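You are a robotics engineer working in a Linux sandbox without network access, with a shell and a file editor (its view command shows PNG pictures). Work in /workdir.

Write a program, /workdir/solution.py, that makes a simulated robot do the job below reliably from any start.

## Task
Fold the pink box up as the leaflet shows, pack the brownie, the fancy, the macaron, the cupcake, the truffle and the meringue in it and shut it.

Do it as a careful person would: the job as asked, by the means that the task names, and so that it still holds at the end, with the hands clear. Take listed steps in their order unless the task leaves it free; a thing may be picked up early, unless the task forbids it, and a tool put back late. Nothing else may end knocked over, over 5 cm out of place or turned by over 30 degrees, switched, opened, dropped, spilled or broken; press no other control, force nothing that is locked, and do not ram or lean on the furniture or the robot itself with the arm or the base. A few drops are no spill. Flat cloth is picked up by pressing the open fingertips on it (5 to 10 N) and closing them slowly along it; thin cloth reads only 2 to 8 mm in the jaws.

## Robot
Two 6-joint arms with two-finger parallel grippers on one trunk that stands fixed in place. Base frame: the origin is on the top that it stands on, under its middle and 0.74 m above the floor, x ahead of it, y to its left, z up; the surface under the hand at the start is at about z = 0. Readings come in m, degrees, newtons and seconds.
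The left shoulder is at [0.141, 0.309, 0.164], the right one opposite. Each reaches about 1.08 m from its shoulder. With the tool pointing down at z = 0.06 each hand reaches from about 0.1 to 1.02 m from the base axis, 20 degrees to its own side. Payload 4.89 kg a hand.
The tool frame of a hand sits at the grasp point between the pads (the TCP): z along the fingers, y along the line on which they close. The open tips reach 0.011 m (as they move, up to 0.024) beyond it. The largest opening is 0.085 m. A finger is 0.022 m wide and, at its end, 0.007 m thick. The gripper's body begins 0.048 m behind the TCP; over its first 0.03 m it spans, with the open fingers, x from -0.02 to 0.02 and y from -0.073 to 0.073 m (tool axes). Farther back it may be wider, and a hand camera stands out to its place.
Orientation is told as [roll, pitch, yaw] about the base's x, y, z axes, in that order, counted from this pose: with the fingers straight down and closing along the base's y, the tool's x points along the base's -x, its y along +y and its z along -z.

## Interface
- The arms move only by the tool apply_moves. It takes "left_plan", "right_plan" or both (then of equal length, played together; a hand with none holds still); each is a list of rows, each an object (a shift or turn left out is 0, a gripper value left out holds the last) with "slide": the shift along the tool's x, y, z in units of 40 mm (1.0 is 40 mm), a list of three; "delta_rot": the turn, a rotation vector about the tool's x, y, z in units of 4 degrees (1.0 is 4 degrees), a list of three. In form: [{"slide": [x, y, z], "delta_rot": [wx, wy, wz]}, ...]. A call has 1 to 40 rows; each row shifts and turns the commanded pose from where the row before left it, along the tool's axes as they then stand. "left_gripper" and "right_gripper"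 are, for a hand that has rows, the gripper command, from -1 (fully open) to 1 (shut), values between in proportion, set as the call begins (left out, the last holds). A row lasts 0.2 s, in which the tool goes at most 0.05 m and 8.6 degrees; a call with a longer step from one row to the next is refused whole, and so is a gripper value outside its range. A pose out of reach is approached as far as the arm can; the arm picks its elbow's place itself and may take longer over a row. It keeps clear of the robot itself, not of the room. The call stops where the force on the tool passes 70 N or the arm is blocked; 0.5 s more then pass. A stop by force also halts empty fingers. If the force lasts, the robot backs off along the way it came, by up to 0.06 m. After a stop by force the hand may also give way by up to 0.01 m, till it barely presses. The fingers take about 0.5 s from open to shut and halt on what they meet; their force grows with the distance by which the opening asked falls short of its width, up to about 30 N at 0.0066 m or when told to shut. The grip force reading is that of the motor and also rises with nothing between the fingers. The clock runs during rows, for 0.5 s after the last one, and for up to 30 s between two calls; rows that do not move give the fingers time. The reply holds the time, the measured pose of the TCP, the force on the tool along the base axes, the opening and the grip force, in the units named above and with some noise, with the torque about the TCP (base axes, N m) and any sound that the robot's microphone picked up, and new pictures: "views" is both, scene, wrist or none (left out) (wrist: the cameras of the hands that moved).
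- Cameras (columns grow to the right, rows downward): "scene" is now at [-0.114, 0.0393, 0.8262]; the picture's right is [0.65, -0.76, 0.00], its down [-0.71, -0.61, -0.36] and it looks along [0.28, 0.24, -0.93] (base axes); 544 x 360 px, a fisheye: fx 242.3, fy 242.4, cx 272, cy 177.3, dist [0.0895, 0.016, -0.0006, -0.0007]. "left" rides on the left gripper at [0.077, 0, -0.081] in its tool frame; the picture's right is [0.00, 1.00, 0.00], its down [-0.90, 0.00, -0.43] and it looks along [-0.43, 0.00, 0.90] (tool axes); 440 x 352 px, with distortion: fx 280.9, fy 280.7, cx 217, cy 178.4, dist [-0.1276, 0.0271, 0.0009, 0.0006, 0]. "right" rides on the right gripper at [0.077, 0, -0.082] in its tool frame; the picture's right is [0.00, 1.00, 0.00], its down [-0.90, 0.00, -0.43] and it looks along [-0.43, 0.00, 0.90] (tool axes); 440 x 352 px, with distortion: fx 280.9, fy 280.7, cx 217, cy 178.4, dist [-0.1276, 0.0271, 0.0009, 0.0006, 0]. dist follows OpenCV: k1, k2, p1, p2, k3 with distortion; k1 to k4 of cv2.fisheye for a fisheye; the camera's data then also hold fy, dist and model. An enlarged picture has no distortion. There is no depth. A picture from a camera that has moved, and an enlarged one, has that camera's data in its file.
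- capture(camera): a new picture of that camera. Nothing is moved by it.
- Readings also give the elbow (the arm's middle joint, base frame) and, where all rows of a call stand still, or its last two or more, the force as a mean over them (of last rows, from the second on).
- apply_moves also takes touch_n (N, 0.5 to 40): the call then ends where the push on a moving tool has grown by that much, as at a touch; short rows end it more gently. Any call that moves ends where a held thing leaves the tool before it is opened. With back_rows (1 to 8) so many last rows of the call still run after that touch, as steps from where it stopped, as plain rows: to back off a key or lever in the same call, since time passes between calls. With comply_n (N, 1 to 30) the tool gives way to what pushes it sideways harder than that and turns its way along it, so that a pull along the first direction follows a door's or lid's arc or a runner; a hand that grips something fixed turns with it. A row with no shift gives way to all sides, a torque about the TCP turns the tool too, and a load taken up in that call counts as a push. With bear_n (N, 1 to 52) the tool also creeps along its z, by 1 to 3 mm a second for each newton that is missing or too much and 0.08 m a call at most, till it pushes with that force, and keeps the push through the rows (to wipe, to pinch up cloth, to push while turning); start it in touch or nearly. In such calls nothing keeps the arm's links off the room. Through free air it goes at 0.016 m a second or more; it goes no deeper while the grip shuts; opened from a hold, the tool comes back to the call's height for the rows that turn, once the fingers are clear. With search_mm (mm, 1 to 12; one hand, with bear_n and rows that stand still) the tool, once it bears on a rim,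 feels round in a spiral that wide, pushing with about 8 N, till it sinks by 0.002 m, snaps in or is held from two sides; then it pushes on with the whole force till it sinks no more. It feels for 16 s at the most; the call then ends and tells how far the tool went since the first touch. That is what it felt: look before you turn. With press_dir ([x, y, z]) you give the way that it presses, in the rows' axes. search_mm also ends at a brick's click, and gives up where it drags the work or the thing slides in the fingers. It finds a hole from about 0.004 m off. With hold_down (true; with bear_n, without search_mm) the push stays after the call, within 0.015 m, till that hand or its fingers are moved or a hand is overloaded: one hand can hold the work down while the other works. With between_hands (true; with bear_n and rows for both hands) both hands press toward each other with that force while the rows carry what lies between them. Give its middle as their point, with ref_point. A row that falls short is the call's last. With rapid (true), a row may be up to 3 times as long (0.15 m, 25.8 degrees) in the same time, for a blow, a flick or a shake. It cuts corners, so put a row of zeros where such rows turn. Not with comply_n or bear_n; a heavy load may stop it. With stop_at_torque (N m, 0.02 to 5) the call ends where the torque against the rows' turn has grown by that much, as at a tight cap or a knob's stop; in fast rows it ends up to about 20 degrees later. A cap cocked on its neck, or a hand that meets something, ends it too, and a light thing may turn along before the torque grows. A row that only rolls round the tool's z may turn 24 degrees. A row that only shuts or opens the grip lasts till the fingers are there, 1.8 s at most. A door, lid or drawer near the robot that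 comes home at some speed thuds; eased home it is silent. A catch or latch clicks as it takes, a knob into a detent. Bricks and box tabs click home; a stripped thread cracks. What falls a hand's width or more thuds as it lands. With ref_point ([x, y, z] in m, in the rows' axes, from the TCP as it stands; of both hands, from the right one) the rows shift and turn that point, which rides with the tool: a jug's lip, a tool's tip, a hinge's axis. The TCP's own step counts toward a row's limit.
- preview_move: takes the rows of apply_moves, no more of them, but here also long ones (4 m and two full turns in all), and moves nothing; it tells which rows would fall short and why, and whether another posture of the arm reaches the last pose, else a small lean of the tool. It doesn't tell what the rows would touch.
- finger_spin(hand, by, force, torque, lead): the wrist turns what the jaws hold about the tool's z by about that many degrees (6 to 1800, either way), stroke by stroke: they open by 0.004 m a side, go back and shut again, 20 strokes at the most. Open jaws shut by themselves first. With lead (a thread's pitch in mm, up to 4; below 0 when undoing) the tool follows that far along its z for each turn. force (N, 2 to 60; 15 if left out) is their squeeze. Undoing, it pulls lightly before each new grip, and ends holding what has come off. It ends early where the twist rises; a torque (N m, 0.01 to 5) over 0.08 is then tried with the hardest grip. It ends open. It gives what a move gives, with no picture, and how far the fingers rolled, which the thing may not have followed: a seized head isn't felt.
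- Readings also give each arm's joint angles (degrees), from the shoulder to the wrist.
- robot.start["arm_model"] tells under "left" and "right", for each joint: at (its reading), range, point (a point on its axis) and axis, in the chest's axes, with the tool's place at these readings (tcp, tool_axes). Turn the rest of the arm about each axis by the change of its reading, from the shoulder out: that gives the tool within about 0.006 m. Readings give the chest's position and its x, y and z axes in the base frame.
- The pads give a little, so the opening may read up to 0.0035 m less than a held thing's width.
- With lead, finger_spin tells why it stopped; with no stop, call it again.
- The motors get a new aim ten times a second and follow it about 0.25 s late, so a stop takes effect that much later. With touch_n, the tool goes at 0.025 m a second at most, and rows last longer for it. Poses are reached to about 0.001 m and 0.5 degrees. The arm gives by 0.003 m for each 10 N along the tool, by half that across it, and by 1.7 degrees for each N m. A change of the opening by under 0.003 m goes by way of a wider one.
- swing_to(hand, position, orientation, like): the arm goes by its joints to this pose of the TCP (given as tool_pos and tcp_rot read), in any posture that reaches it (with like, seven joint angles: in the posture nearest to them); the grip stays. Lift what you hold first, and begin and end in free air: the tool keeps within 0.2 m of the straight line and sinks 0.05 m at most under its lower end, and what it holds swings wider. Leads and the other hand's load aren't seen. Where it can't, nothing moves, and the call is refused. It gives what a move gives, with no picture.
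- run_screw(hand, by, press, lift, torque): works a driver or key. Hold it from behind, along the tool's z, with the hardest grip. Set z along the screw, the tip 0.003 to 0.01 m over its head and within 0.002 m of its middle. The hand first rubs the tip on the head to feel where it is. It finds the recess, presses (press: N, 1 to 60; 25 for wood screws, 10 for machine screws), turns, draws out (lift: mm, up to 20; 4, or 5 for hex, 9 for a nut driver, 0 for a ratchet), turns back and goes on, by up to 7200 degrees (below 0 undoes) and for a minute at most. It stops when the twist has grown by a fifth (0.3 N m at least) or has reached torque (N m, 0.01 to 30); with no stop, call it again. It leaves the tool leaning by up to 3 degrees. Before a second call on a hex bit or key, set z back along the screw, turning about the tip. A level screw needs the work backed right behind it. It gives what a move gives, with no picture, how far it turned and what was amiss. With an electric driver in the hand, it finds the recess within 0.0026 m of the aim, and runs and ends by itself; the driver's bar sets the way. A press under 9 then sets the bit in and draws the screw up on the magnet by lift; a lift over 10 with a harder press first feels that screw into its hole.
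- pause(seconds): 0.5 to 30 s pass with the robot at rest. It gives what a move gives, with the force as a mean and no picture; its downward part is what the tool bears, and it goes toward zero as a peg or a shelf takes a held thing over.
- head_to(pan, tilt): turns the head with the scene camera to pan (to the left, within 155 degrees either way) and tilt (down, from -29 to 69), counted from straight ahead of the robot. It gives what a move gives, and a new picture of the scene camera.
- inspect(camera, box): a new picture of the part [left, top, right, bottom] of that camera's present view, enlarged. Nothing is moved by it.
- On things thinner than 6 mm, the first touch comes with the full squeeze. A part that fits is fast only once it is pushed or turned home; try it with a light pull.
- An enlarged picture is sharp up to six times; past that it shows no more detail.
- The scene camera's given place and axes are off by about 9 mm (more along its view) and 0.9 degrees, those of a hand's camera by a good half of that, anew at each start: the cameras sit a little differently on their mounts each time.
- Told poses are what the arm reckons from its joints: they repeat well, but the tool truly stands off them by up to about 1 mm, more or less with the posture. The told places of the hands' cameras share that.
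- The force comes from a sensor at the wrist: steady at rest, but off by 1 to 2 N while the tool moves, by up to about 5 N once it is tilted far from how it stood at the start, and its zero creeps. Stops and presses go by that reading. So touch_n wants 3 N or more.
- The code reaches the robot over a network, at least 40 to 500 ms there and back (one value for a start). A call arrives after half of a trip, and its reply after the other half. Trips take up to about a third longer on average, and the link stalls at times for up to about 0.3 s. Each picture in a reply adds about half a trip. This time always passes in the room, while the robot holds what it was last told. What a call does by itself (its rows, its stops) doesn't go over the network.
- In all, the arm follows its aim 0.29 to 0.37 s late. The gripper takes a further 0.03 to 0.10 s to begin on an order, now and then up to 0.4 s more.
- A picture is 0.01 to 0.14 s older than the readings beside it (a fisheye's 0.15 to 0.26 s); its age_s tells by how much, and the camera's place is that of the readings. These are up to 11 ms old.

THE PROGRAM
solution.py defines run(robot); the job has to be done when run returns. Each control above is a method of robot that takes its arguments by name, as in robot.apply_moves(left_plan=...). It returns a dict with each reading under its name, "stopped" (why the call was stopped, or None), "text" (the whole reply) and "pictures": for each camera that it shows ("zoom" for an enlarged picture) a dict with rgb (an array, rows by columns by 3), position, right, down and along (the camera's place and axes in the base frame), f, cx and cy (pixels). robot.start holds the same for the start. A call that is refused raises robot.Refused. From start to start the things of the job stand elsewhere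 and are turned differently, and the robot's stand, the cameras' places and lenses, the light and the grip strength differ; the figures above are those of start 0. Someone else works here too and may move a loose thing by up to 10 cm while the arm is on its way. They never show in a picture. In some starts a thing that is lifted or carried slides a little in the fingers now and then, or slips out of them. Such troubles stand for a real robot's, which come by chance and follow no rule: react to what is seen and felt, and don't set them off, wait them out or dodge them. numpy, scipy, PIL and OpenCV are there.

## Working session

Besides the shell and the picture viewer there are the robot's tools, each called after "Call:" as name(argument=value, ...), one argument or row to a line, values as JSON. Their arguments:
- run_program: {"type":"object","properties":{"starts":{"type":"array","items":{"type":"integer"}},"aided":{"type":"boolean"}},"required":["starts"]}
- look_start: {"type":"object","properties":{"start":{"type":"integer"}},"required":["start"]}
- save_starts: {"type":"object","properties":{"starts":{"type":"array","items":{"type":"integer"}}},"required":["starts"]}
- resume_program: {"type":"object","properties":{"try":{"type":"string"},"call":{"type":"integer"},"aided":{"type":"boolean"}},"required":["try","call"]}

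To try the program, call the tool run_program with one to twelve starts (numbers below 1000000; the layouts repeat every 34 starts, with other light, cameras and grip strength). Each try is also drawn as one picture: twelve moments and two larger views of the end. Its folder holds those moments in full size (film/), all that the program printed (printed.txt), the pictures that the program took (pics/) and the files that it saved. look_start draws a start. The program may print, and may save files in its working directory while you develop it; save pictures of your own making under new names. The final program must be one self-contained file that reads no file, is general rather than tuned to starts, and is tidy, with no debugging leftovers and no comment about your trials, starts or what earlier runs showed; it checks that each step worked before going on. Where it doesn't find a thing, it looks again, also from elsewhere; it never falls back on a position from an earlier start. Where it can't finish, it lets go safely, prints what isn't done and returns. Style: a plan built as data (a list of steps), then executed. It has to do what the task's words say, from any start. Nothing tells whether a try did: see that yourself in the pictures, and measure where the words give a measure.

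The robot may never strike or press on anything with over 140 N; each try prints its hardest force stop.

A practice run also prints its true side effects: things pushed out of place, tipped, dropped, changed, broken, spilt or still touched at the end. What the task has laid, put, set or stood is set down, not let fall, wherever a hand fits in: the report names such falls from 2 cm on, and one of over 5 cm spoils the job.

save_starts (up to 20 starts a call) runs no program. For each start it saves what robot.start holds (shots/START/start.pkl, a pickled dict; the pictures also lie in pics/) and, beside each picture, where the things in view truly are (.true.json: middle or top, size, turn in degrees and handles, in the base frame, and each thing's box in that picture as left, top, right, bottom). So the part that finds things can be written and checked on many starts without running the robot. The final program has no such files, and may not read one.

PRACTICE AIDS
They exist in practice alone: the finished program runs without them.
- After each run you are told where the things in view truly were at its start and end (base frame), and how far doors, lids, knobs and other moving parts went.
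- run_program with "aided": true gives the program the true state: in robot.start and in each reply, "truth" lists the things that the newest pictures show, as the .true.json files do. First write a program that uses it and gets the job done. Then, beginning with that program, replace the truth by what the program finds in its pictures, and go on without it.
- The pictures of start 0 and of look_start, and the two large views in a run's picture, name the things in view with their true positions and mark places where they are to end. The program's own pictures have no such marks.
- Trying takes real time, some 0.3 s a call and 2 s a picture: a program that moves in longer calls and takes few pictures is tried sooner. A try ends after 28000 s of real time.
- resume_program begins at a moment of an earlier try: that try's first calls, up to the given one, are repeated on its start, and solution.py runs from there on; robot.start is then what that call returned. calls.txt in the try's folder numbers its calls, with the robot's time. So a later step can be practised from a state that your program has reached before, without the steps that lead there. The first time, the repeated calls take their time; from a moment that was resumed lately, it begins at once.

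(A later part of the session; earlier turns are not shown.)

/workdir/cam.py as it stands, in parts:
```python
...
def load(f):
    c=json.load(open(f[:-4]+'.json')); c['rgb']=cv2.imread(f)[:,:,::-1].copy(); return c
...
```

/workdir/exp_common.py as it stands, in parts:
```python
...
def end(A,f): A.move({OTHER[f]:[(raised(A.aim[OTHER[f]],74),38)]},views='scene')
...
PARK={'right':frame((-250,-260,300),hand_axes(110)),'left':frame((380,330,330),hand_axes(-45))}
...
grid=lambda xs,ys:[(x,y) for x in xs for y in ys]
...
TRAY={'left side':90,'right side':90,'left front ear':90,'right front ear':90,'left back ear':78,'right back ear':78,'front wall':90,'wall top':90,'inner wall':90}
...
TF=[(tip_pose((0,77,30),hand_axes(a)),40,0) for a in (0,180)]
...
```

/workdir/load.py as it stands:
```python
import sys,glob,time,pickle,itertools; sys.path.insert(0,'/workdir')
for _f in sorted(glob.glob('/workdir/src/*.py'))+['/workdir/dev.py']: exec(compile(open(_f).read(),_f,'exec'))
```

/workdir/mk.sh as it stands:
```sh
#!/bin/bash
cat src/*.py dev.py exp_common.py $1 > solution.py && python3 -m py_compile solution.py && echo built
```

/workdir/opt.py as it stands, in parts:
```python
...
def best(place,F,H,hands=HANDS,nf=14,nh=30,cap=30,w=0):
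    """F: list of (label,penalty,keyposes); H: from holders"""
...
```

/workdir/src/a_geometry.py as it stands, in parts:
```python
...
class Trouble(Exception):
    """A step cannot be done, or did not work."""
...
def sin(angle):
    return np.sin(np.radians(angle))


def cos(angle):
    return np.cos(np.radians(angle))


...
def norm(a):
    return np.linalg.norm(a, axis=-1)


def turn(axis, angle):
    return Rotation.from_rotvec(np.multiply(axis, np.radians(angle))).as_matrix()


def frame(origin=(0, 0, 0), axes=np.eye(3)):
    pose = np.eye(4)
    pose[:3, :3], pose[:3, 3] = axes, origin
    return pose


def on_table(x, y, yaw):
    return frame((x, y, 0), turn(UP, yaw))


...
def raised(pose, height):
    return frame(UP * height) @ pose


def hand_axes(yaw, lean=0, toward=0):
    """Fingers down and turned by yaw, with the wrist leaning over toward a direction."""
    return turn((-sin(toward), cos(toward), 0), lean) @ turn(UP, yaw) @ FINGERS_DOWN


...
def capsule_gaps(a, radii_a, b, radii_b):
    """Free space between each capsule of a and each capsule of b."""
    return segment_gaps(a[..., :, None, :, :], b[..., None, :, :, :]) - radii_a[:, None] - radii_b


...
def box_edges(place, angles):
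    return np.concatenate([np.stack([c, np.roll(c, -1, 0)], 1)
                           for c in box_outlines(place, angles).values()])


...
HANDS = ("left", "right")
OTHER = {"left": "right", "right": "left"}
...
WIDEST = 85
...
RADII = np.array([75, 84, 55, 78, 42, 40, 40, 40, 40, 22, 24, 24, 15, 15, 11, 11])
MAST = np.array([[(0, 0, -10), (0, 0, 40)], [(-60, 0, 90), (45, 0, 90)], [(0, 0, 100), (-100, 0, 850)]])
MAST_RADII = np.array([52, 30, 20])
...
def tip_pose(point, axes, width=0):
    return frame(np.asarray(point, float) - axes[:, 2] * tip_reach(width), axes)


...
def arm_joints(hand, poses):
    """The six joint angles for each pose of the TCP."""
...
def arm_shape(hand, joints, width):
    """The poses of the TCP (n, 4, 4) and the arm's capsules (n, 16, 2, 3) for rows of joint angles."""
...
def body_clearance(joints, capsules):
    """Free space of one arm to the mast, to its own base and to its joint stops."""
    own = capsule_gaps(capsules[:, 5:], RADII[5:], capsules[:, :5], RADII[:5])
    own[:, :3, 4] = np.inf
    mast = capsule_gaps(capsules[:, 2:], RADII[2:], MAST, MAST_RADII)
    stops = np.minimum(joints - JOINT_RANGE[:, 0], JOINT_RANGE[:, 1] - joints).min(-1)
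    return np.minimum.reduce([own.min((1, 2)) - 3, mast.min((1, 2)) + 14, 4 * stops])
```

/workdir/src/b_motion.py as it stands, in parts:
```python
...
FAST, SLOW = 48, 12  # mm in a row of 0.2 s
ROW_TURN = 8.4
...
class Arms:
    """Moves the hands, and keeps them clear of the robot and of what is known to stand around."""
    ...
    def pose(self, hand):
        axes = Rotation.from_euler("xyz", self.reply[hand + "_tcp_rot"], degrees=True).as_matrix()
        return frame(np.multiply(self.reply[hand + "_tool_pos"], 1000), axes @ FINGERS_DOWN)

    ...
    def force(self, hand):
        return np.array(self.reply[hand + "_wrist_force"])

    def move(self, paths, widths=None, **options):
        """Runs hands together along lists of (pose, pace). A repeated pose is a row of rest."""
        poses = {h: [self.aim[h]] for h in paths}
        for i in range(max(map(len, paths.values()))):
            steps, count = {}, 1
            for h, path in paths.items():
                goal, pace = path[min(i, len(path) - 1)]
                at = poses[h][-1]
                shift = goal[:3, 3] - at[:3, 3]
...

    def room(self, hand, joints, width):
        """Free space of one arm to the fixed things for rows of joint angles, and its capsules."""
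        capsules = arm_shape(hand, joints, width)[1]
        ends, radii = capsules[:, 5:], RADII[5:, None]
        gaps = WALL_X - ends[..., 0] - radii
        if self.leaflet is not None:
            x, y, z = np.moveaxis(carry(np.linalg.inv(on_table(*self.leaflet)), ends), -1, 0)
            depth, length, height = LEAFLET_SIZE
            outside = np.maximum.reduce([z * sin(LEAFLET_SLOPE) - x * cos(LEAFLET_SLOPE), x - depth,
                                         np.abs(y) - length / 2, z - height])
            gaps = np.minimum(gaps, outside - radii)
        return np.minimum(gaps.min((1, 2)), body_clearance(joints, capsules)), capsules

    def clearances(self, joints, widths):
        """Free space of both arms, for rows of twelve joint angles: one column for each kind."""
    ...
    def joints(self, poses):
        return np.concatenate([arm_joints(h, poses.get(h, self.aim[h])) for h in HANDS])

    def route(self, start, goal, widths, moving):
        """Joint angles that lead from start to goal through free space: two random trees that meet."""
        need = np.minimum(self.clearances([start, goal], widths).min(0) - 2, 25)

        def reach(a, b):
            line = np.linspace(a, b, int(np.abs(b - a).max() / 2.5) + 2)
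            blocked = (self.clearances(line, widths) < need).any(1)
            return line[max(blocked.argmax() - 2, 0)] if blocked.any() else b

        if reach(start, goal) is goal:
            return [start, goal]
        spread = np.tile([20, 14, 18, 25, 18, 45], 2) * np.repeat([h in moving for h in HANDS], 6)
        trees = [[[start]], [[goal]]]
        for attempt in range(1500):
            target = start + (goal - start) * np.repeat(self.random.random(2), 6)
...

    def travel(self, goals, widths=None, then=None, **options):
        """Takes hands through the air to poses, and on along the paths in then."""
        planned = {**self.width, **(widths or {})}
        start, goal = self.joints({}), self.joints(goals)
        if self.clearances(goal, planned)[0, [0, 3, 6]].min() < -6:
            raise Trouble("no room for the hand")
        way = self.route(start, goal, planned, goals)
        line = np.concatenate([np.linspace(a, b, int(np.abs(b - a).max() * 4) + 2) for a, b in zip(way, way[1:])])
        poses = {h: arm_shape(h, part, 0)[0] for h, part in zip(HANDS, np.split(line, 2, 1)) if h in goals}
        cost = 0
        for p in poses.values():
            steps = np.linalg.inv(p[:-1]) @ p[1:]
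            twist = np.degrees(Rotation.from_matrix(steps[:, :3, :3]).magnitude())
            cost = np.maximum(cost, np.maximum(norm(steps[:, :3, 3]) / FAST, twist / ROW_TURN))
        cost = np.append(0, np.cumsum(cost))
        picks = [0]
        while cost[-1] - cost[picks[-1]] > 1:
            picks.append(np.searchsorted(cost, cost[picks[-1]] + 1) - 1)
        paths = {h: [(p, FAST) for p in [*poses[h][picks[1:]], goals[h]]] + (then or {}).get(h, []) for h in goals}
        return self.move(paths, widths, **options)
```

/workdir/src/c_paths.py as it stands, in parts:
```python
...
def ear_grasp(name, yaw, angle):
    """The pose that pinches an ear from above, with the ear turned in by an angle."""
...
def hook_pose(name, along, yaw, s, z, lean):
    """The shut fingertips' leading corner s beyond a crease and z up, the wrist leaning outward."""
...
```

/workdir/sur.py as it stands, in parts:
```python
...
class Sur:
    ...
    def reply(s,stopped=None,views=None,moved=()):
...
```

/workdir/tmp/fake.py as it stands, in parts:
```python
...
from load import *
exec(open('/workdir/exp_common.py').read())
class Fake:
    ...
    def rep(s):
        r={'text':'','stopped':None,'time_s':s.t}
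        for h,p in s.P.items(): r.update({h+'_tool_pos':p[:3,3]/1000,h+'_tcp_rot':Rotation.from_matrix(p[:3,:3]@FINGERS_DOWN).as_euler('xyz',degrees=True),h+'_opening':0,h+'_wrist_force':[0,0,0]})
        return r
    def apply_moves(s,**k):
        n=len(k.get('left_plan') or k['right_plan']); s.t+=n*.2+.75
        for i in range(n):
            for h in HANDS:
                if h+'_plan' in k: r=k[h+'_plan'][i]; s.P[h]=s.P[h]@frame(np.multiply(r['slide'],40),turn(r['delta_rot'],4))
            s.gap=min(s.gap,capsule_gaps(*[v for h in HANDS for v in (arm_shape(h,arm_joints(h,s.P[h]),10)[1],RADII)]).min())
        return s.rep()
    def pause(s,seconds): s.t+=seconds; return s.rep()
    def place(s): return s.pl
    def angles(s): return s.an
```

Call:
run_program(
  starts=[3],
  aided=true,
)

```text
start 3: the program ran to its end; ended at 86 s after 600 calls; force stops 0; side effects: none; picture: runs/043_start3/film.png
truly, at the start (base frame, m): pink box middle [0.152, -0.25, 0.001], turned 178.0 degrees; brownie middle [0.348, 0.095, 0.011], turned -62.0 degrees; pink box inside top [0.152, -0.251, 0.002], turned 178.0 degrees; fancy middle [0.019, 0.157, 0.012], turned -146.0 degrees; macaron middle [0.381, 0.004, 0.012], turned 34.0 degrees; cupcake middle [0.42, 0.401, 0.018], turned -161.0 degrees; meringue middle [0.462, 0.159, 0.016], turned -152.0 degrees; leaflet middle [0.443, -0.281, 0.133], turned -104.0 degrees; plug middle [0.25, 0.34, 0.014], turned -168.0 degrees; pink box left front ear middle [0.283, -0.149, 0.001], turned to -0.0 degrees (shut 90.0, open 0.0); pink box left side middle [0.279, -0.255, 0.001], turned to 0.0 degrees (shut 90.0, open 0.0)
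truly, at the end (base frame, m): pink box middle [0.152, -0.25, 0.001], turned 178.0 degrees; brownie middle [0.348, 0.095, 0.011], turned -62.0 degrees; pink box inside top [0.152, -0.251, 0.002], turned 178.0 degrees; fancy middle [0.019, 0.157, 0.012], turned -146.0 degrees; macaron middle [0.381, 0.004, 0.012], turned 34.0 degrees; cupcake middle [0.42, 0.401, 0.018], turned -161.0 degrees; meringue middle [0.462, 0.159, 0.016], turned -152.0 degrees; pink box right front ear middle [0.03, -0.138, 0.001], turned to -0.0 degrees (shut 90.0, open 0.0); pink box right side middle [0.025, -0.244, 0.001], turned to 0.0 degrees (shut 90.0, open 0.0); pink box front wall middle [0.156, -0.144, 0.001], turned to -0.0 degrees (shut 90.0, open 0.0); pink box wall top middle [0.158, -0.116, 0.001], turned to -0.0 degrees (shut 90.0, open 0.0); pink box right back ear middle [0.021, -0.349, 0.001], turned to 0.0 degrees (shut 90.0, open 0.0); pink box inner wall middle [0.159, -0.088, 0.001], turned to -0.0 degrees (shut 90.0, open 0.0); pink box back wall middle [0.147, -0.355, 0.001], turned to -0.0 degrees (shut 90.0, open 0.0); pink box left front ear middle [0.283, -0.149, 0.001], turned to -0.0 degrees (shut 90.0, open 0.0); pink box left side middle [0.279, -0.255, 0.001], turned to 0.0 degrees (shut 90.0, open 0.0)
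truly, parts that move: pink box left front ear turns from 90 (shut) to 0 (open) degrees: -0 at the start, -0 to -0 on the way, -0 at the end; pink box left side turns from 90 (shut) to 0 (open) degrees: 0 at the start, 0 to 0 on the way, 0 at the end; pink box inner wall turns from 90 (shut) to 0 (open) degrees: -0 at the start, -0 to -0 on the way, -0 at the end; pink box wall top turns from 90 (shut) to 0 (open) degrees: -0 at the start, -0 to -0 on the way, -0 at the end; pink box front wall turns from 90 (shut) to 0 (open) degrees: -0 at the start, -0 to -0 on the way, -0 at the end; pink box right front ear turns from 90 (shut) to 0 (open) degrees: -0 at the start, -0 to -0 on the way, -0 at the end; pink box right side turns from 90 (shut) to 0 (open) degrees: 0 at the start, 0 to 0 on the way, 0 at the end; pink box back wall turns from 90 (shut) to 0 (open) degrees: -0 at the start, -0 to -0 on the way, -0 at the end
7 L20 o0 F[0,0,-1] R20 o0 F[0,0,0] B[ 152. -250. -2.] t0
48 L12 o0 F[0,0,0] R12 o0 F[0,1,-1] B[ 152. -250. -2.] t0
598
```

```bash
cd /workdir; cat > tmp/t2.py <<'E'
import sys,re,collections; sys.path.insert(0,'/workdir')
from load import *
np.set_printoptions(precision=0,suppress=True,linewidth=200)
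out=pickle.load(open(glob.glob('/workdir/runs/043*/prev.pkl')[0],'rb'))
st=collections.defaultdict(list); why=collections.Counter()
for h,J,t in out:
    m=re.search(r'\(row (\d+): ([^;]*);',t); why[h,m and m[2]]+=1
    if not m or 'body' not in m[2]: continue
    j=J[int(m[1])][None]; C=arm_shape(h,j,0)[1]
    own=capsule_gaps(C[:,5:],RADII[5:],C[:,:5],RADII[:5])[0]; own[:3,4]=999
    mast=capsule_gaps(C[:,2:],RADII[2:],MAST,MAST_RADII)[0]
    i=np.unravel_index(own.argmin(),own.shape); k=np.unravel_index(mast.argmin(),mast.shape)
    if own.min()<mast.min(): st['own',int(i[1]),int(i[0]+5)].append(own.min())
    else: st['mast',int(k[1]),int(k[0]+2)].append(mast.min())
print(why)
for k in sorted(st): print(k,len(st[k]),np.percentile(st[k],(0,25,50,75,100)))
E
python3 tmp/t2.py
```

```text
Counter({('right', "the arm would meet the robot's body"): 240, ('left', "the arm would meet the robot's body"): 233, ('left', None): 65, ('right', None): 59, ('left', 'the arm would meet the other arm'): 1})
('mast', 0, 14) 2 [-8. -7. -7. -7. -6.]
('mast', 0, 15) 4 [-13. -12. -12. -11.  -8.]
('mast', 1, 9) 5 [-31. -28. -24. -22.  -9.]
('mast', 1, 10) 2 [-14. -11.  -8.  -5.  -2.]
('mast', 1, 11) 6 [-31. -27. -27. -20. -16.]
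('mast', 1, 12) 15 [-33. -27. -19. -14.  -2.]
('mast', 1, 13) 19 [-40. -29. -20. -14.  -3.]
('mast', 1, 14) 19 [-34. -25. -21. -13.  -1.]
('mast', 1, 15) 16 [-38. -33. -24. -17.  -3.]
('mast', 2, 4) 2 [-31. -30. -29. -28. -27.]
('mast', 2, 6) 185 [-45. -30. -25. -16.  10.]
('mast', 2, 7) 11 [-35. -22. -18. -16. -13.]
('mast', 2, 8) 5 [-16. -16. -15. -15. -13.]
('mast', 2, 10) 27 [-19. -14. -10.  -7.   1.]
('mast', 2, 11) 44 [-34. -23. -20. -17.  -9.]
('mast', 2, 12) 28 [-16. -10.  -6.  -2.   5.]
('mast', 2, 13) 29 [-26. -12.  -9.  -7.   2.]
('own', 1, 10) 9 [-9. -3. -2.  1. 12.]
('own', 1, 11) 18 [-21. -14. -12. -11.  -3.]
('own', 1, 12) 16 [-11.  -5.  -2.  -0.   4.]
('own', 1, 13) 11 [-6. -4. -1.  0.  3.]
```

```bash
cd /workdir && python3 - <<'E'
s=open('src/a_geometry.py').read()
s=s.replace("own.min((1, 2)) - 3, mast.min((1, 2)) + 14","own.min((1, 2)), mast.min((1, 2)) + 7")
open('src/a_geometry.py','w').write(s)
s=open('src/b_motion.py').read()
a=s.index("    def move(self"); b=s.index("    def room(")
s=s[:a]+'''    def in_rows(self, paths):
        """Cuts lists of (pose, pace), run together, into the poses between rows. A repeat is a rest."""
        poses = {h: [self.aim[h]] for h in paths}
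        for i in range(max(map(len, paths.values()))):
            steps, count = {}, 1
            for h, path in paths.items():
                goal, pace = path[min(i, len(path) - 1)]
                at = poses[h][-1]
                shift = goal[:3, 3] - at[:3, 3]
                twist = Rotation.from_matrix(at[:3, :3].T @ goal[:3, :3]).as_rotvec(degrees=True)
                steps[h] = at, shift, twist
                count = max(count, int(np.ceil(max(norm(shift) / pace, norm(twist) / ROW_TURN) - 1e-6)))
            for h, (at, shift, twist) in steps.items():
                poses[h] += [frame(at[:3, 3] + shift * t, at[:3, :3] @ turn(twist, t))
                             for t in np.arange(1, count + 1) / count]
        return {h: np.array(p) for h, p in poses.items()}

    @staticmethod
    def plans(poses):
        return {h + "_plan": [{"slide": (step[:3, 3] / 40).tolist(),
                               "delta_rot": (Rotation.from_matrix(step[:3, :3]).as_rotvec(degrees=True) / 4).tolist()}
                              for step in np.linalg.inv(p[:-1]) @ p[1:]] for h, p in poses.items()}

    def allowed(self, paths):
        """Whether the controller would run these paths to their end."""
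        poses = self.in_rows(paths)
        picks = np.unique(np.linspace(0, max(map(len, poses.values())) - 1, 41).round().astype(int))
        return "short" not in self.robot.preview_move(**self.plans({h: p[picks] for h, p in poses.items()}))["text"]

    def move(self, paths, widths=None, **options):
        """Runs the paths, and returns all that the robot told on the way."""
        poses = self.in_rows(paths)
        for h, width in (widths or {}).items():
            options[h + "_gripper"] = float(np.clip(1 - 2 * width / WIDEST, -1, 1))
            self.width[h] = width
        told = ""
        for first in range(0, max(map(len, poses.values())) - 1, 40):
            part = {h: poses[h][first:first + 41] for h in paths}
            self.reply = self.robot.apply_moves(**self.plans(part), **options)
            told += self.reply["text"]
            cut = self.reply["stopped"] or "out of reach" in self.reply["text"]
            self.aim.update({h: self.pose(h) if cut else part[h][-1] for h in paths})
            if self.reply["stopped"] and "touch_n" in options:
                break
            if cut:
                raise Trouble(f"a move was cut short: {self.reply['stopped'] or 'out of reach'}")
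        return told

'''+s[b:]
s=s.replace("def route(self, start, goal, widths, moving):","def route(self, start, goal, widths, moving, margin):")
s=s.replace("""        need = np.minimum(self.clearances([start, goal], widths).min(0) - 2, 25)

        def reach(a, b):
            line = np.linspace(a, b, int(np.abs(b - a).max() / 2.5) + 2)
""","""        ends = np.array([start, goal])
        tight = self.clearances(ends, widths) - 3

        def reach(a, b):
            line = np.linspace(a, b, int(np.abs(b - a).max() / 2.5) + 2)
            away = np.abs(line[:, None] - ends).max(-1, keepdims=True)
            need = np.minimum((tight + 0.25 * away).min(1), margin)
""")
a=s.index("    def travel(")
s=s[:a]+'''    def travel(self, goals, widths=None, **options):
        """Takes hands through the air to poses."""
        for h in goals:
            if norm(self.pose(h)[:3, 3] - self.aim[h][:3, 3]) > 2.5 and norm(self.force(h)) < 6:
                self.aim[h] = self.pose(h)
        planned = {**self.width, **(widths or {})}
        start, goal = self.joints({}), self.joints(goals)
        if self.clearances(goal, planned)[0, [0, 3, 6]].min() < 0:
            raise Trouble("no room for the hand")
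        for margin in (28, 42, 60):
            way = self.route(start, goal, planned, goals, margin)
            line = np.concatenate([np.linspace(a, b, int(np.abs(b - a).max() * 4) + 2) for a, b in zip(way, way[1:])])
            poses = {h: arm_shape(h, part, 0)[0] for h, part in zip(HANDS, np.split(line, 2, 1)) if h in goals}
            cost = 0
            for p in poses.values():
                steps = np.linalg.inv(p[:-1]) @ p[1:]
                twist = np.degrees(Rotation.from_matrix(steps[:, :3, :3]).magnitude())
                cost = np.maximum(cost, np.maximum(norm(steps[:, :3, 3]) / FAST, twist / ROW_TURN))
            cost = np.append(0, np.cumsum(cost))
            picks = [0]
            while cost[-1] - cost[picks[-1]] > 1:
                picks.append(np.searchsorted(cost, cost[picks[-1]] + 1) - 1)
            paths = {h: [(p, FAST) for p in [*poses[h][picks[1:]], goals[h]]] for h in goals}
            if self.allowed(paths):
                return self.move(paths, widths, **options)
        raise Trouble("the controller allows no way for the arms")


'''
open('src/b_motion.py','w').write(s)
s=open('exp_common.py').read()
s+='''
_tr=Arms.travel
def _travel(self,goals,widths=None,then=None,**o):
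    _tr(self,goals,widths,**o)
    if then: self.move(then)
Arms.travel=_travel
'''
open('exp_common.py','w').write(s)
s=open('tmp/fake.py').read()
s+="\n    def preview_move(s,**k): return {'text':''}\n"
open('tmp/fake.py','w').write(s)
E
cat > e4.py <<'E'
def run(robot):
    R,A=setup(robot)
    A.travel({'right':PARK['right']})
    tow(A,R,np.array([110,-197,-116]),TF)
    hook(A,R,'left lid wing',-26,160,[(-20,-160),(0,-160),(20,-160)])
    tow(A,R,np.array([110,-150,-62]),TF)
    hook(A,R,'right lid wing',-26,160,[(60,-160),(20,-160),(20,-190)])
    tow(A,R,np.array([150,-195,-96]),TF)
    hook(A,R,'lid flap',0,170,grid((-20,0,20),(-175,-195)))
E
cat > tmp/t1.py <<'E'
import sys; sys.path.insert(0,'/workdir/tmp')
from fake import *
R=Fake((107,-204,-25),TRAY); A=Arms(R); A.leaflet=(349,-258,-14)
_t=tow
def tow(A,R,g,o): _t(A,R,g,o); R.pl=g*1.
_h=hook
def hook(A,R,n,*a): _h(A,R,n,*a); R.an[n]=90
setup=lambda r:(R,A)
exec(open('/workdir/e4.py').read()); t=time.time(); run(R); print(R.t,R.gap,time.time()-t)
E
python3 tmp/t1.py; ./mk.sh e4.py
```

```text
drag right 19 [ 139.5 -134.2   54.2]
hold ((0, -160), (270, 30, 120)) 30 36
drag left 19 [ 179.2 -230.8   54.2]
builtTraceback (most recent call last):
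  File "/workdir/tmp/t1.py", line 9, in <module>
    exec(open('/workdir/e4.py').read()); t=time.time(); run(R); print(R.t,R.gap,time.time()-t)
                                                        ~~~^^^
  File "<string>", line 6, in run
  File "/workdir/tmp/t1.py", line 5, in tow
    def tow(A,R,g,o): _t(A,R,g,o); R.pl=g*1.
                      ~~^^^^^^^^^
  File "<string>", line 30, in tow
  File "<string>", line 83, in _travel
  File "/workdir/src/b_motion.py", line 151, in travel
    way = self.route(start, goal, planned, goals, margin)
  File "/workdir/src/b_motion.py", line 132, in route
    raise Trouble("no free way for the arms")
load.Trouble: no free way for the arms
```

```bash
cd /workdir && python3 - <<'E'
s=open('src/b_motion.py').read()
s=s.replace("""        tight = self.clearances(ends, widths) - 3
""","""        tight = self.clearances(ends, widths) - 3
        growth = (margin - 28) / 60 * np.array(["left" in moving, 0, 0, "right" in moving, 0, 0, 1])
""").replace("tight + 0.25 * away","tight + growth * away")
open('src/b_motion.py','w').write(s)
E
python3 tmp/t1.py; ./mk.sh e4.py
```

```text
drag right 19 [ 139.5 -134.2   54.2]
hold ((0, -160), (270, 30, 120)) 30 36
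drag left 19 [ 179.2 -230.8   54.2]
hold ((20, -190), (270, 45, 90)) 52 45
drag left 19 [ 178.  -113.9   54.2]
hold ((20, -175), (270, 45, 90)) 17 51
94.99999999999999 18.980961784929903 2.04386830329895
built
```

Call:
resume_program(
  try="runs/041_start3",
  call=79,
  aided=true,
)

```text
start 3: the program ran to its end; ended at 312 s after 39 calls; force stops 0; side effects: none; picture: runs/044_start3/film.png
truly, at the start (base frame, m): pink box middle [0.152, -0.25, 0.001], turned 178.0 degrees; brownie middle [0.348, 0.095, 0.011], turned -62.0 degrees; pink box inside top [0.152, -0.251, 0.002], turned 178.0 degrees; fancy middle [0.019, 0.157, 0.012], turned -146.0 degrees; macaron middle [0.381, 0.004, 0.012], turned 34.0 degrees; cupcake middle [0.42, 0.401, 0.018], turned -161.0 degrees; meringue middle [0.462, 0.159, 0.016], turned -152.0 degrees; leaflet middle [0.443, -0.281, 0.133], turned -104.0 degrees; plug middle [0.25, 0.34, 0.014], turned -168.0 degrees; pink box left front ear middle [0.283, -0.149, 0.001], turned to -0.0 degrees (shut 90.0, open 0.0); pink box left side middle [0.279, -0.255, 0.001], turned to 0.0 degrees (shut 90.0, open 0.0)
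truly, at the end (base frame, m): pink box middle [0.151, -0.197, 0.001], turned 84.0 degrees; brownie middle [0.348, 0.095, 0.011], turned -62.0 degrees; pink box inside top [0.149, -0.197, 0.002], turned 84.0 degrees; fancy middle [0.019, 0.157, 0.012], turned -146.0 degrees; macaron middle [0.381, 0.004, 0.012], turned 34.0 degrees; pink box lid flap middle [-0.129, -0.168, 0.023], turned to 97.3 degrees (shut 90.0, open 0.0); pink box lid middle [-0.056, -0.175, 0.001], turned to 0.1 degrees (shut 90.0, open 0.0); pink box back wall middle [0.046, -0.186, 0.001], turned to -0.1 degrees (shut 90.0, open 0.0); pink box left back ear middle [0.06, -0.262, 0.027], turned to 77.2 degrees (shut 90.0, open 0.0); pink box left lid wing middle [-0.07, -0.272, 0.021], turned to 91.4 degrees (shut 90.0, open 0.0); pink box right back ear middle [0.076, -0.116, 0.026], turned to 78.7 degrees (shut 90.0, open 0.0); pink box right lid wing middle [-0.049, -0.079, 0.021], turned to 91.2 degrees (shut 90.0, open 0.0); pink box left side middle [0.14, -0.298, 0.027], turned to 90.0 degrees (shut 90.0, open 0.0); pink box right side middle [0.161, -0.097, 0.027], turned to 90.9 degrees (shut 90.0, open 0.0); pink box wall top middle [0.228, -0.206, 0.053], turned to 93.1 degrees (shut 90.0, open 0.0); pink box inner wall middle [0.225, -0.205, 0.027], turned to 86.1 degrees (shut 90.0, open 0.0)
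truly, parts that move: pink box left front ear turns from 90 (shut) to 0 (open) degrees: -0 at the start, -0 to -0 on the way, -0 at the end; pink box left side turns from 90 (shut) to 0 (open) degrees: 0 at the start, 0 to 90 on the way, 90 at the end; pink box right back ear turns from 90 (shut) to 0 (open) degrees: 78.9 at the start, 78.7 to 78.9 on the way, 78.7 at the end; pink box wall top turns from 90 (shut) to 0 (open) degrees: 95.7 at the start, 93.1 to 95.9 on the way, 93.1 at the end; pink box right side turns from 90 (shut) to 0 (open) degrees: 90.9 at the start, 90.9 to 90.9 on the way, 90.9 at the end; pink box back wall turns from 90 (shut) to 0 (open) degrees: -0 at the start, -0.2 to -0 on the way, -0.1 at the end; pink box front wall turns from 90 (shut) to 0 (open) degrees: 89.5 at the start, 89.5 to 89.6 on the way, 89.5 at the end; pink box inner wall turns from 90 (shut) to 0 (open) degrees: 83.5 at the start, 83.5 to 86.3 on the way, 86.1 at the end
225 L o0 F[0,-1,-1] R17 o0 F[0,0,-1] B[ 107. -204. -25.] t0 wt=96 fw=90 iw=84 rs=91 ls=90 rbe=79 lbe=77
drag left 20 [ 139.5 -134.2   54.2]
227 L2 o40 F[0,-2,0] R o0 F[0,0,0] B[ 107. -204. -25.] t0
228 L2 o40 F[0,-1,-1] R o0 F[0,0,0] B[ 107. -204. -25.] t0
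233 L17 o7 F[0,0,-1] R o0 F[0,0,0] B[ 110. -198. -116.] t0 iw=85
235 L4 o40 F[-1,-1,-2] R o0 F[0,0,0] B[ 110. -198. -116.] t0 wt=95
hold ((20, -160), (270, 30, 120)) 30 36
239 L17 o0 F[1,-2,-3] R17 o0 F[0,0,0] B[ 110. -198. -116.] t0
241 L4 o0 F[-1,4,18] R o0 F[-1,1,0] B[ 110. -198. -116.] t0
244 L o0 F[1,3,17] R12 o0 F[-1,-1,-2] B[ 110. -200. -116.] t0 llw=42
250 L o0 F[1,2,17] R29 o0 F[-1,-1,1] B[ 110. -200. -116.] t0 llw=160
252 L o0 F[1,3,16] R4 o0 F[0,0,0] B[ 110. -200. -116.] t0 llw=92
253 L2 o0 F[1,-1,-2] R o0 F[0,0,0] B[ 110. -200. -116.] t0
drag left 19 [ 179.2 -233.8   54.2]
257 L15 o40 F[0,-1,0] R o0 F[0,0,0] B[ 110. -200. -116.] t0
258 L2 o40 F[0,-2,-1] R o0 F[0,0,0] B[ 110. -200. -116.] t0
263 L17 o7 F[0,-2,0] R o0 F[0,1,0] B[ 109. -150. -62.] t0
265 L4 o40 F[0,-1,0] R o0 F[0,1,0] B[ 109. -150. -62.] t0
hold ((20, -190), (270, 45, 90)) 52 45
269 L17 o0 F[1,-2,-2] R17 o0 F[0,-1,0] B[ 109. -150. -62.] t0
271 L4 o0 F[1,2,19] R o0 F[0,0,0] B[ 109. -150. -62.] t0
274 L o0 F[2,0,18] R12 o0 F[-1,1,-2] B[ 109. -151. -62.] t0 rlw=42
281 L o0 F[2,0,19] R29 o0 F[0,2,2] B[ 109. -151. -62.] t0 rlw=158
282 L o0 F[2,0,18] R4 o0 F[0,0,0] B[ 109. -151. -62.] t0 rlw=91
283 L2 o0 F[1,-1,-2] R o0 F[0,0,0] B[ 109. -150. -62.] t0
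drag left 19 [ 177.  -113.9   54.2]
287 L13 o40 F[0,-1,0] R o0 F[0,0,0] B[ 109. -150. -62.] t0
288 L2 o40 F[0,-1,-1] R o0 F[0,0,0] B[ 109. -150. -62.] t0
292 L13 o6 F[0,-1,-2] R o0 F[0,0,0] B[ 150. -196. -96.] t0 iw=86
294 L4 o40 F[0,0,0] R o0 F[0,0,0] B[ 150. -196. -96.] t0 wt=93
hold ((20, -175), (270, 45, 90)) 17 50
298 L13 o0 F[2,-2,-2] R13 o0 F[0,0,0] B[ 150. -196. -96.] t0
299 L4 o0 F[-1,5,24] R o0 F[0,0,0] B[ 150. -196. -96.] t0
302 L o0 F[0,4,23] R12 o0 F[-2,0,-1] B[ 151. -197. -96.] t0 lf=43
309 L o0 F[1,3,23] R29 o0 F[0,0,2] B[ 151. -198. -96.] t0 lf=169
310 L o0 F[1,3,22] R4 o0 F[0,0,0] B[ 151. -198. -96.] t0 lf=98
312 L2 o0 F[1,-3,-2] R o0 F[0,0,0] B[ 151. -197. -96.] t0
```

```bash
cd /workdir; tail -1 runs/044_start3/calls.txt
cat > e4.py <<'E'
def run(robot):
    R,A=setup(robot,**{'left lid wing':91,'right lid wing':91,'lid flap':97})
    A.edges=box_edges(R.place(),R.angles())
    g=tip_pose((-70,77,38),hand_axes(180,50,180)); goal=np.array([110,-195,-90]); B=on_table(*goal)
    at=lambda s,z,l:B@hook_pose('back wall',0,YAW,s,z,l)
    P=[on_table(*p)@g for p in np.linspace(R.place(),goal,4)]
    A.travel({'left':raised(P[0],55),'right':at(225,75,22)},{'left':36},then={'left':[(P[0],25)]})
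    A.move({'left':[(P[0],9)]*4+[(p,15) for p in P]},{'left':0})
    A.move({'right':[(at(218,-25,22),25),(at(193,-25,22),9)]+[(at(r*cos(a),r*sin(a),22),28) for a,r in np.linspace((0,190),(90,180),10)]},views='scene')
    arc=lambda b,back=0,r=128:at(r*cos(b)+back,53.6+r*sin(b),np.interp(b,(110,150),(22,0)))
    A.move({'right':[(arc(b),20) for b in range(100,141,10)]})
    A.move({'left':[(P[-1],9)]*2+[(P[-1]@frame((0,0,-90)),25)]},{'left':20},views='scene')
    for b,k in ((150,0),(158,5),(163,6),(168,5),(174,2),(178,0),(180,0),(181.5,0),(183,0)): A.move({'right':[(arc(b,k),9)]})
    A.move({'right':[(raised(arc(180),70),20)]},views='scene'); R.pause(seconds=3)
YAW=0
E
cat > tmp/t1.py <<'E'
import sys; sys.path.insert(0,'/workdir/tmp')
from fake import *
exec(open('/workdir/e4.py').read())
for YAW in (0,180):
    R=Fake((151,-197,-96),TRAY); R.P['right']=PARK['right']; R.start=R.rep(); A=Arms(R); A.leaflet=(349,-258,-14)
    setup=lambda r,**k:(R,A); am=R.apply_moves; log=[]
    def f(**k):
        r=am(**k); log.append(A.clearances(A.joints(R.P),A.width)[0,[0,3,6]].round()); return r
    R.apply_moves=f; run(R); print(R.gap,np.array(log).T)
E
python3 tmp/t1.py; ./mk.sh e4.py
```

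```text
118 311.6 s apply_moves
65.97803162161965 [[108. 107.  69.  69.  69.  44.  44.  44.  44.  44.  44.  44.  44.  44.  44.  44.]
 [ 64.  64.  64.  71.  71.  71.  69.  62.  57.  52.  46.  42.  39.  38.  36.  76.]
 [246. 247. 241. 163.  66. 111. 105. 108. 103.  95.  87.  82.  81.  79.  78.  98.]]
65.97803162161904 [[108. 107.  69.  69.  69.  44.  44.  44.  44.  44.  44.  44.  44.  44.  44.  44.]
 [ 78.  78.  78.  73.  52.  52.  42.  35.  31.  28.  26.  25.  25.  24.  24.  48.]
 [246. 247. 241. 163.  66. 111. 105. 108. 103.  95.  87.  82.  81.  79.  78.  98.]]
built
```

Call:
resume_program(
  try="runs/044_start3",
  call=118,
  aided=true,
)

```text
start 3: the program ran to its end; ended at 352 s after 19 calls; force stops 0; side effects: none; picture: runs/045_start3/film.png
truly, at the start (base frame, m): pink box middle [0.152, -0.25, 0.001], turned 178.0 degrees; brownie middle [0.348, 0.095, 0.011], turned -62.0 degrees; pink box inside top [0.152, -0.251, 0.002], turned 178.0 degrees; fancy middle [0.019, 0.157, 0.012], turned -146.0 degrees; macaron middle [0.381, 0.004, 0.012], turned 34.0 degrees; cupcake middle [0.42, 0.401, 0.018], turned -161.0 degrees; meringue middle [0.462, 0.159, 0.016], turned -152.0 degrees; leaflet middle [0.443, -0.281, 0.133], turned -104.0 degrees; plug middle [0.25, 0.34, 0.014], turned -168.0 degrees; pink box left front ear middle [0.283, -0.149, 0.001], turned to -0.0 degrees (shut 90.0, open 0.0); pink box left side middle [0.279, -0.255, 0.001], turned to 0.0 degrees (shut 90.0, open 0.0)
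truly, at the end (base frame, m): pink box middle [0.109, -0.189, 0.001], turned 90.0 degrees; brownie middle [0.348, 0.095, 0.011], turned -62.0 degrees; pink box inside top [0.108, -0.189, 0.002], turned 90.0 degrees; fancy middle [0.019, 0.157, 0.012], turned -146.0 degrees; macaron middle [0.381, 0.004, 0.012], turned 34.0 degrees; cupcake middle [0.42, 0.401, 0.018], turned -161.0 degrees; meringue middle [0.462, 0.159, 0.016], turned -152.0 degrees; pink box wall top middle [0.187, -0.19, 0.053], turned to 92.2 degrees (shut 90.0, open 0.0); pink box right side middle [0.11, -0.088, 0.027], turned to 89.8 degrees (shut 90.0, open 0.0); pink box inner wall middle [0.184, -0.19, 0.027], turned to 87.0 degrees (shut 90.0, open 0.0); pink box front wall middle [0.189, -0.19, 0.027], turned to 89.5 degrees (shut 90.0, open 0.0); pink box left side middle [0.109, -0.291, 0.027], turned to 89.5 degrees (shut 90.0, open 0.0); pink box left back ear middle [0.026, -0.263, 0.027], turned to 77.4 degrees (shut 90.0, open 0.0); pink box right back ear middle [0.027, -0.115, 0.027], turned to 79.0 degrees (shut 90.0, open 0.0); pink box back wall middle [0.004, -0.189, 0.001], turned to -0.3 degrees (shut 90.0, open 0.0); pink box lid middle [-0.095, -0.188, 0.022], turned to 16.4 degrees (shut 90.0, open 0.0)
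truly, parts that move: pink box left front ear turns from 90 (shut) to 0 (open) degrees: -0 at the start, -0 to -0 on the way, -0 at the end; pink box left side turns from 90 (shut) to 0 (open) degrees: 0 at the start, 0 to 90 on the way, 89.5 at the end; pink box right back ear turns from 90 (shut) to 0 (open) degrees: 78.9 at the start, 78.5 to 79 on the way, 79 at the end; pink box wall top turns from 90 (shut) to 0 (open) degrees: 95.7 at the start, 92.2 to 95.9 on the way, 92.2 at the end; pink box right side turns from 90 (shut) to 0 (open) degrees: 90.9 at the start, 89.8 to 91.1 on the way, 89.8 at the end; pink box back wall turns from 90 (shut) to 0 (open) degrees: -0 at the start, -0.6 to 0.1 on the way, -0.3 at the end; pink box front wall turns from 90 (shut) to 0 (open) degrees: 89.5 at the start, 89.5 to 89.6 on the way, 89.5 at the end; pink box inner wall turns from 90 (shut) to 0 (open) degrees: 83.5 at the start, 83.5 to 87.3 on the way, 87 at the end
321 L34 o36 F[0,-1,-1] R34 o0 F[0,0,0] B[ 151. -197. -96.] t0 wt=93 rs=91 lf=97 iw=86 fw=90 llw=91 rbe=79 rlw=91 ls=90
322 L3 o36 F[1,-2,4] R o0 F[-1,0,0] B[ 151. -197. -96.] t4
326 L11 o7 F[1,-1,0] R o0 F[-1,1,0] B[ 110. -189. -90.] t0 iw=87
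332 L o7 F[0,-1,0] R27 o0 F[-1,1,0] B[ 109. -189. -90.] t0 rs=90 lbe=77 l=16
334 L o7 F[0,0,0] R10 o0 F[0,0,0] B[ 109. -189. -90.] t0
337 L6 o20 F[0,-1,-1] R o0 F[0,0,0] B[ 109. -189. -90.] t0
338 L o20 F[1,-1,0] R3 o0 F[0,0,1] B[ 109. -189. -90.] t0
339 L o20 F[1,-1,0] R2 o0 F[0,1,0] B[ 109. -189. -90.] t0
340 L o20 F[0,-2,0] R2 o0 F[0,0,1] B[ 109. -189. -90.] t0
341 L o20 F[0,-2,0] R2 o0 F[0,0,0] B[ 109. -189. -90.] t0
343 L o20 F[0,-2,0] R2 o0 F[0,0,0] B[ 109. -189. -90.] t0
344 L o20 F[0,-1,0] R2 o0 F[0,0,1] B[ 109. -189. -90.] t0
345 L o20 F[1,-1,0] R1 o0 F[0,0,0] B[ 109. -189. -90.] t0
346 L o20 F[0,-2,0] R1 o0 F[0,0,0] B[ 109. -189. -90.] t0
347 L o20 F[0,-1,0] R1 o0 F[0,0,0] B[ 109. -189. -90.] t0
348 L o20 F[0,-2,0] R4 o0 F[0,0,0] B[ 109. -189. -90.] t0
352 L o20 F[0,-1,0] R o0 F[0,0,0] B[ 109. -189. -90.] t0
```

```bash
cd /workdir
cat > tmp/se.py <<'E'
import sys; sys.path.insert(0,'/workdir/tmp')
from fake import *
A=Arms(Fake((0,0,0))); A.aim=dict(PARK); A.leaflet=(285,-200,0)
POSTS=np.array([[(0,0,0),(0,0,60)],[(60,-420,0),(60,-420,60)]]); PR=np.array([52,97])
ears=['right front ear','left front ear','left back ear','right back ear']
ths=(20,7,-6,-19,-32,-45)
print('cols: th',ths,'x 70..145')
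for name in ears:
  print(name)
  K={y:np.array([ear_grasp(name,y,a)@frame((0,0,-u)) for a,u in [(-12,35)]+[(a,0) for a in np.linspace(-12,168,9)]+[(95,35)]]) for y in (90,270)}
  for cy in (-165,-185,-205,-225):
    s=f'{cy} '
    for th in ths:
      for cx in (70,95,120,145):
        B=on_table(cx,cy,th); best=[]
        for h in HANDS:
          for y in K:
            J=np.tile(A.joints({}),(len(K[y]),1)); i=HANDS.index(h)*6; J[:,i:i+6]=arm_joints(h,B@K[y])
            best.append((min(A.clearances(J,{h:0,OTHER[h]:0})[:,[i//2,6]].min(),A.clearances(J[:2],{h:70,OTHER[h]:0})[:,[i//2,6]].min()),h[0] if y==90 else h[0].upper()))
        g,t=max(best); E=box_edges((cx,cy,th),{'left side':90,'right side':90,**{e:-41 for e in ears}}); E=E[E[:,:,2].max(1)>10]
        bx=capsule_gaps(POSTS,PR,E,0).min()
        s+=f"{t}{min(g,99):2.0f}{' ' if bx>8 else '*'}" if g>10 else '  . '
      s+='|'
    print(s)
E
python3 tmp/se.py
```

```text
cols: th (20, 7, -6, -19, -32, -45) x 70..145
right front ear
-165 r12   .   .   . |  .   .   .   . |  .   .   .   . |  .   .   .   . |  .   .   .   . |  .   . l12*l27 |
-185 r30 r26*r26*r28*|  .   .   .   . |  .   .   .   . |  .   .   .   . |  .   .   .   . |  .   .   . l25 |
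-205 r28*r25*r23*r22*|r23 r18 r23*r24*|  .   .   . r20 |  .   .   .   . |  .   .   .   . |  .   .   . l25*|
-225 r21*r16*  .   . |r28 r25*r23*r22*|r18 r15 r22 r30 |  . r13 r15 r24 |  .   .   .   . |  .   .   . l30*|
left front ear
-165   . R14 L31*L41*|r30 R32 L43 L24 |L35 R44*R23*  . |L50*L29*  .   . |L42*L21*  .   . |L42*L22*  .   . |
-185   . R25*L35*L47*|R27 L37 L45 L24*|L41 R44*r23*  . |L50*L29*  .   . |L42*R21*  .   . |L42*r22*  .   . |
-205 l11*R30*R38*R52*|R34 L46 R45*L24*|L50 L44 L23   . |L50*L29*  .   . |L41*L21*  .   . |L28*L22*  .   . |
-225 L21*L36*R45*L52*|L41 L52*L45*R24*|L59 L44 L23   . |L40 L29   .   . |L22*L21*  .   . |l23*L18*  .   . |
left back ear
-165 L14 R21   .   . |  .   . L11   . |L13   .   . l17*|  .   .   . L14*|  .   .   .   . |  .   .   .   . |
-185 L17   .   .   . |  .   .   .   . |  . L10*  .   . |  .   .   . L12*|  .   .   .   . |  .   .   .   . |
-205 L20*L12*  .   . |  .   .   .   . |  .   .   .   . |  .   .   .   . |  .   .   .   . |  .   .   .   . |
-225 L21*L15*  .   . |  .   .   .   . |  .   .   .   . |  .   .   .   . |  .   .   .   . |  .   .   .   . |
right back ear
-165   .   .   .   . |  .   .   .   . |L25 L19*L12*  . |  .   . L13*L25*|  . R22*  . L12 |r23*r14*  . R22 |
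-185   .   .   .   . |  .   .   .   . |L11   .   .   . |L24*L25*L20*L14*|  .   . L12 L25 |R20*  .   . R19 |
-205   .   .   .   . |  .   .   .   . |  .   .   .   . |L23*L13*  .   . |L22*L23*L30 L25 |R19*  . L15*L29*|
-225   .   .   .   . |  .   .   .   . |  .   .   .   . |  .   .   .   . |L28*L21*L11   . |L21*L24*L32*L31*|
```

```bash
cd /workdir; cat > tmp/se2.py <<'E'
import sys; sys.path.insert(0,'/workdir/tmp')
from fake import *
A=Arms(Fake((0,0,0))); A.aim=dict(PARK); A.leaflet=(285,-200,0)
print(A.joints({}).round())
for name,pl in (('left back ear',(85,-200,7)),('left back ear',(100,-180,-6)),('left back ear',(120,-205,-32)),('right back ear',(120,-205,-32))):
  print(name,pl)
  for y in (90,270):
    P=on_table(*pl)@np.array([ear_grasp(name,y,a) for a in range(-30,171,20)]); J=np.tile(A.joints({}),(len(P),1)); J[:,:6]=arm_joints('left',P)
    c=A.clearances(J,{'left':0,'right':0}); G=capsule_gaps(arm_shape('left',J[:,:6],0)[1],RADII,arm_shape('right',J[:,6:],0)[1],RADII).reshape(len(P),-1).argmin(1)
    print(y,'roll',J[[0,-1],5].round(),'own',c[:,0].round().astype(int),'arm',c[:,6].round().astype(int),divmod(int(G[c[:,6].argmin()]),16))
E
python3 tmp/se2.py
```

```text
[ -8. -26. 112.  86.  90. -53. 130. -24. 115.  92.  90.  20.]
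left back ear (85, -200, 7)
90 roll [-166.   -6.] own [36 -1 36 36 40 47 56 66 74 81 85] arm [ 60  48  27 -10 -23  -5  35  49  63  84 108] (11, 0)
270 roll [ 14. 174.] own [44 39 36 36 40 47 56 66 74 44  2] arm [60 48 47 28 21 31 46 49 63 84 85] (10, 0)
left back ear (100, -180, -6)
90 roll [-178.  -19.] own [-12  35  34  37  43  51  61  70  77  82  84] arm [ 47  39  -2 -26 -18  17  43  53  73  96 108] (11, 0)
270 roll [  2. 161.] own [ 39  35  34  37  43  51  61  70  75 -11  57] arm [47 42 31 18 22 41 43 53 73 85 75] (10, 0)
left back ear (120, -205, -32)
90 roll [161. -43.] own [ 1  0  4 11 20 30 39 46 51 52 51] arm [-18 -43 -84 -68 -23 -17  -5  16  40  48  50] (11, 0)
270 roll [-19. 137.] own [  1   0   4  11  20  30  39  46 -19  52  51] arm [-18 -25 -42 -36 -15 -17  -5  16  27  16   9] (10, 0)
right back ear (120, -205, -32)
90 roll [116. -51.] own [53 59 68 10 25 77 84 75 60 44 29] arm [ 69  56  25  -3 -15  -1  37  56  69  89 113] (11, 0)
270 roll [-64. 129.] own [53 59 68 74 73 77 84 75 60 44 29] arm [69 56 55 38 29 37 55 56 69 89 94] (10, 0)
```

```bash
cd /workdir && sed -i 's/, 4 \* stops\]/, 7 * stops]/' src/a_geometry.py && cat > tmp/se.py <<'E'
import sys; sys.path.insert(0,'/workdir/tmp')
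from fake import *
A=Arms(Fake((0,0,0))); A.aim=dict(PARK); A.leaflet=(285,-200,0)
POSTS=np.array([[(0,0,0),(0,0,60)],[(60,-420,0),(60,-420,60)]]); PR=np.array([52,97])
ears=['right front ear','left front ear','left back ear','right back ear']
for n,(name,ths,xs,ys,end) in enumerate(zip(ears,((21,14,7),(21,14,7),(24,18,12),(-22,-30,-38)),((60,75,90,105),)*3+((90,105,120,135),),((-180,-195,-210),(-165,-195),(-150,-165,-180,-195),(-185,-200,-215)),(162,162,165,165))):
  print(name,ths,xs)
  K={y:np.array([ear_grasp(name,y,a)@frame((0,0,-u)) for a,u in [(-15,35)]+[(a,0) for a in np.linspace(-15,end,12)]+[(95,35)]]) for y in (90,270)}
  for cy in ys:
    s=f'{cy} '
    for th in ths:
      for cx in xs:
        B=on_table(cx,cy,th); best=[]
        for h in HANDS:
          for y in K:
            J=np.tile(A.joints({}),(len(K[y]),1)); i=HANDS.index(h)*6; J[:,i:i+6]=arm_joints(h,B@K[y])
            if np.abs(np.diff(J,axis=0)).max()>120: continue
            best.append((min(A.clearances(J,{h:0,OTHER[h]:0})[:,[i//2,6]].min(),A.clearances(J[:2],{h:64,OTHER[h]:0})[:,[i//2,6]].min()),h[0] if y==90 else h[0].upper()))
        g,t=max(best); E=box_edges((cx,cy,th),{'left side':90,'right side':90,**{e:-41 if k>=n else 90 for k,e in enumerate(ears)}}); E=E[E[:,:,2].max(1)>10]
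        bx=capsule_gaps(POSTS,PR,E,0).min()
        s+=f"{t}{min(g,99):2.0f}{' ' if bx>8 else '*'}" if g>5 else '  . '
      s+='|'
    print(s)
E
python3 tmp/se.py
cat > tmp/t2.py <<'E'
import sys,re,collections; sys.path.insert(0,'/workdir')
from load import *
np.set_printoptions(precision=0,suppress=True,linewidth=200)
out=pickle.load(open('/workdir/runs/030_start3/prev.pkl','rb'))
st=collections.defaultdict(list)
for J,t in out:
    m=re.search(r'\(row (\d+): ([^;]*);',t)
    if not m or 'other' not in m[2]: continue
    j=J[int(m[1])][None]; G=capsule_gaps(arm_shape('left',j[:,:6],0)[1],RADII,arm_shape('right',j[:,6:],0)[1],RADII)[0]; G[8:,8:]=999
    st[tuple(sorted(map(int,np.unravel_index(G.argmin(),G.shape))))].append(G.min())
print(*[f"{k}:{len(st[k])}{np.percentile(st[k],(0,50,100))}" for k in sorted(st)])
E
python3 tmp/t2.py
```

```text
right front ear (21, 14, 7) (60, 75, 90, 105)
-180 r32 r26*r23*r23*|r15 r12 r 9 r 7 |  .   .   .   . |
-195 r43 r39*r36*r33*|r29 r27 r23*r22*|r15 r10 r 9 r 8 |
-210 r33*r29*r26*r23*|r40 r36 r33*r30*|r29 r25 r24 r23 |
left front ear (21, 14, 7) (60, 75, 90, 105)
-165   .   . R 7 R21*|  . L 9 R23 L30 |L12 R24 L31 R37 |
-195   . L 7*L21*L30*|R10 L22 R31*R37*|R24 R33 L38 R44 |
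left back ear (24, 18, 12) (60, 75, 90, 105)
-150 L55 L42 L30 L17 |L37 L27 L18 L 8 |  .   .   .   . |
-165 L55 L42 L30*L17*|L41 L32 L22 L13 |  .   .   .   . |
-180 L55 L42*L30*L17*|L45 L36 L26*L17*|L 6   .   .   . |
-195 L48*L42*L30*L17*|L34 L39*L30*L22*|L 9   .   .   . |
right back ear (-22, -30, -38) (90, 105, 120, 135)
-185 L21 L24 L27 L22 |L 8 L12 L17 L24 |  .   . L 8 L16 |
-200 L24 L18 L13 L 8 |L23 L26 L30 L26 |L11 L14 L20 L28 |
-215 L10   .   .   . |L28 L21 L15 L12 |L25*L29 L33 L29 |
(0, 10):1[-13. -13. -13.] (0, 11):1[-23. -23. -23.] (1, 10):1[-19. -19. -19.] (1, 11):1[-11. -11. -11.] (4, 8):1[18. 18. 18.] (5, 6):6[ 2.  6. 15.] (5, 7):1[12. 12. 12.] (5, 8):1[13. 13. 13.] (5, 11):1[26. 26. 26.] (6, 6):10[-18. -12.  -4.] (6, 7):16[-16.  -4.  15.] (6, 8):1[3. 3. 3.] (6, 10):1[6. 6. 6.] (7, 8):5[-19.  -8.  -3.] (7, 10):4[-13. -13.  -2.] (7, 11):6[-14.  -5.   7.] (7, 13):1[-19. -19. -19.]
```

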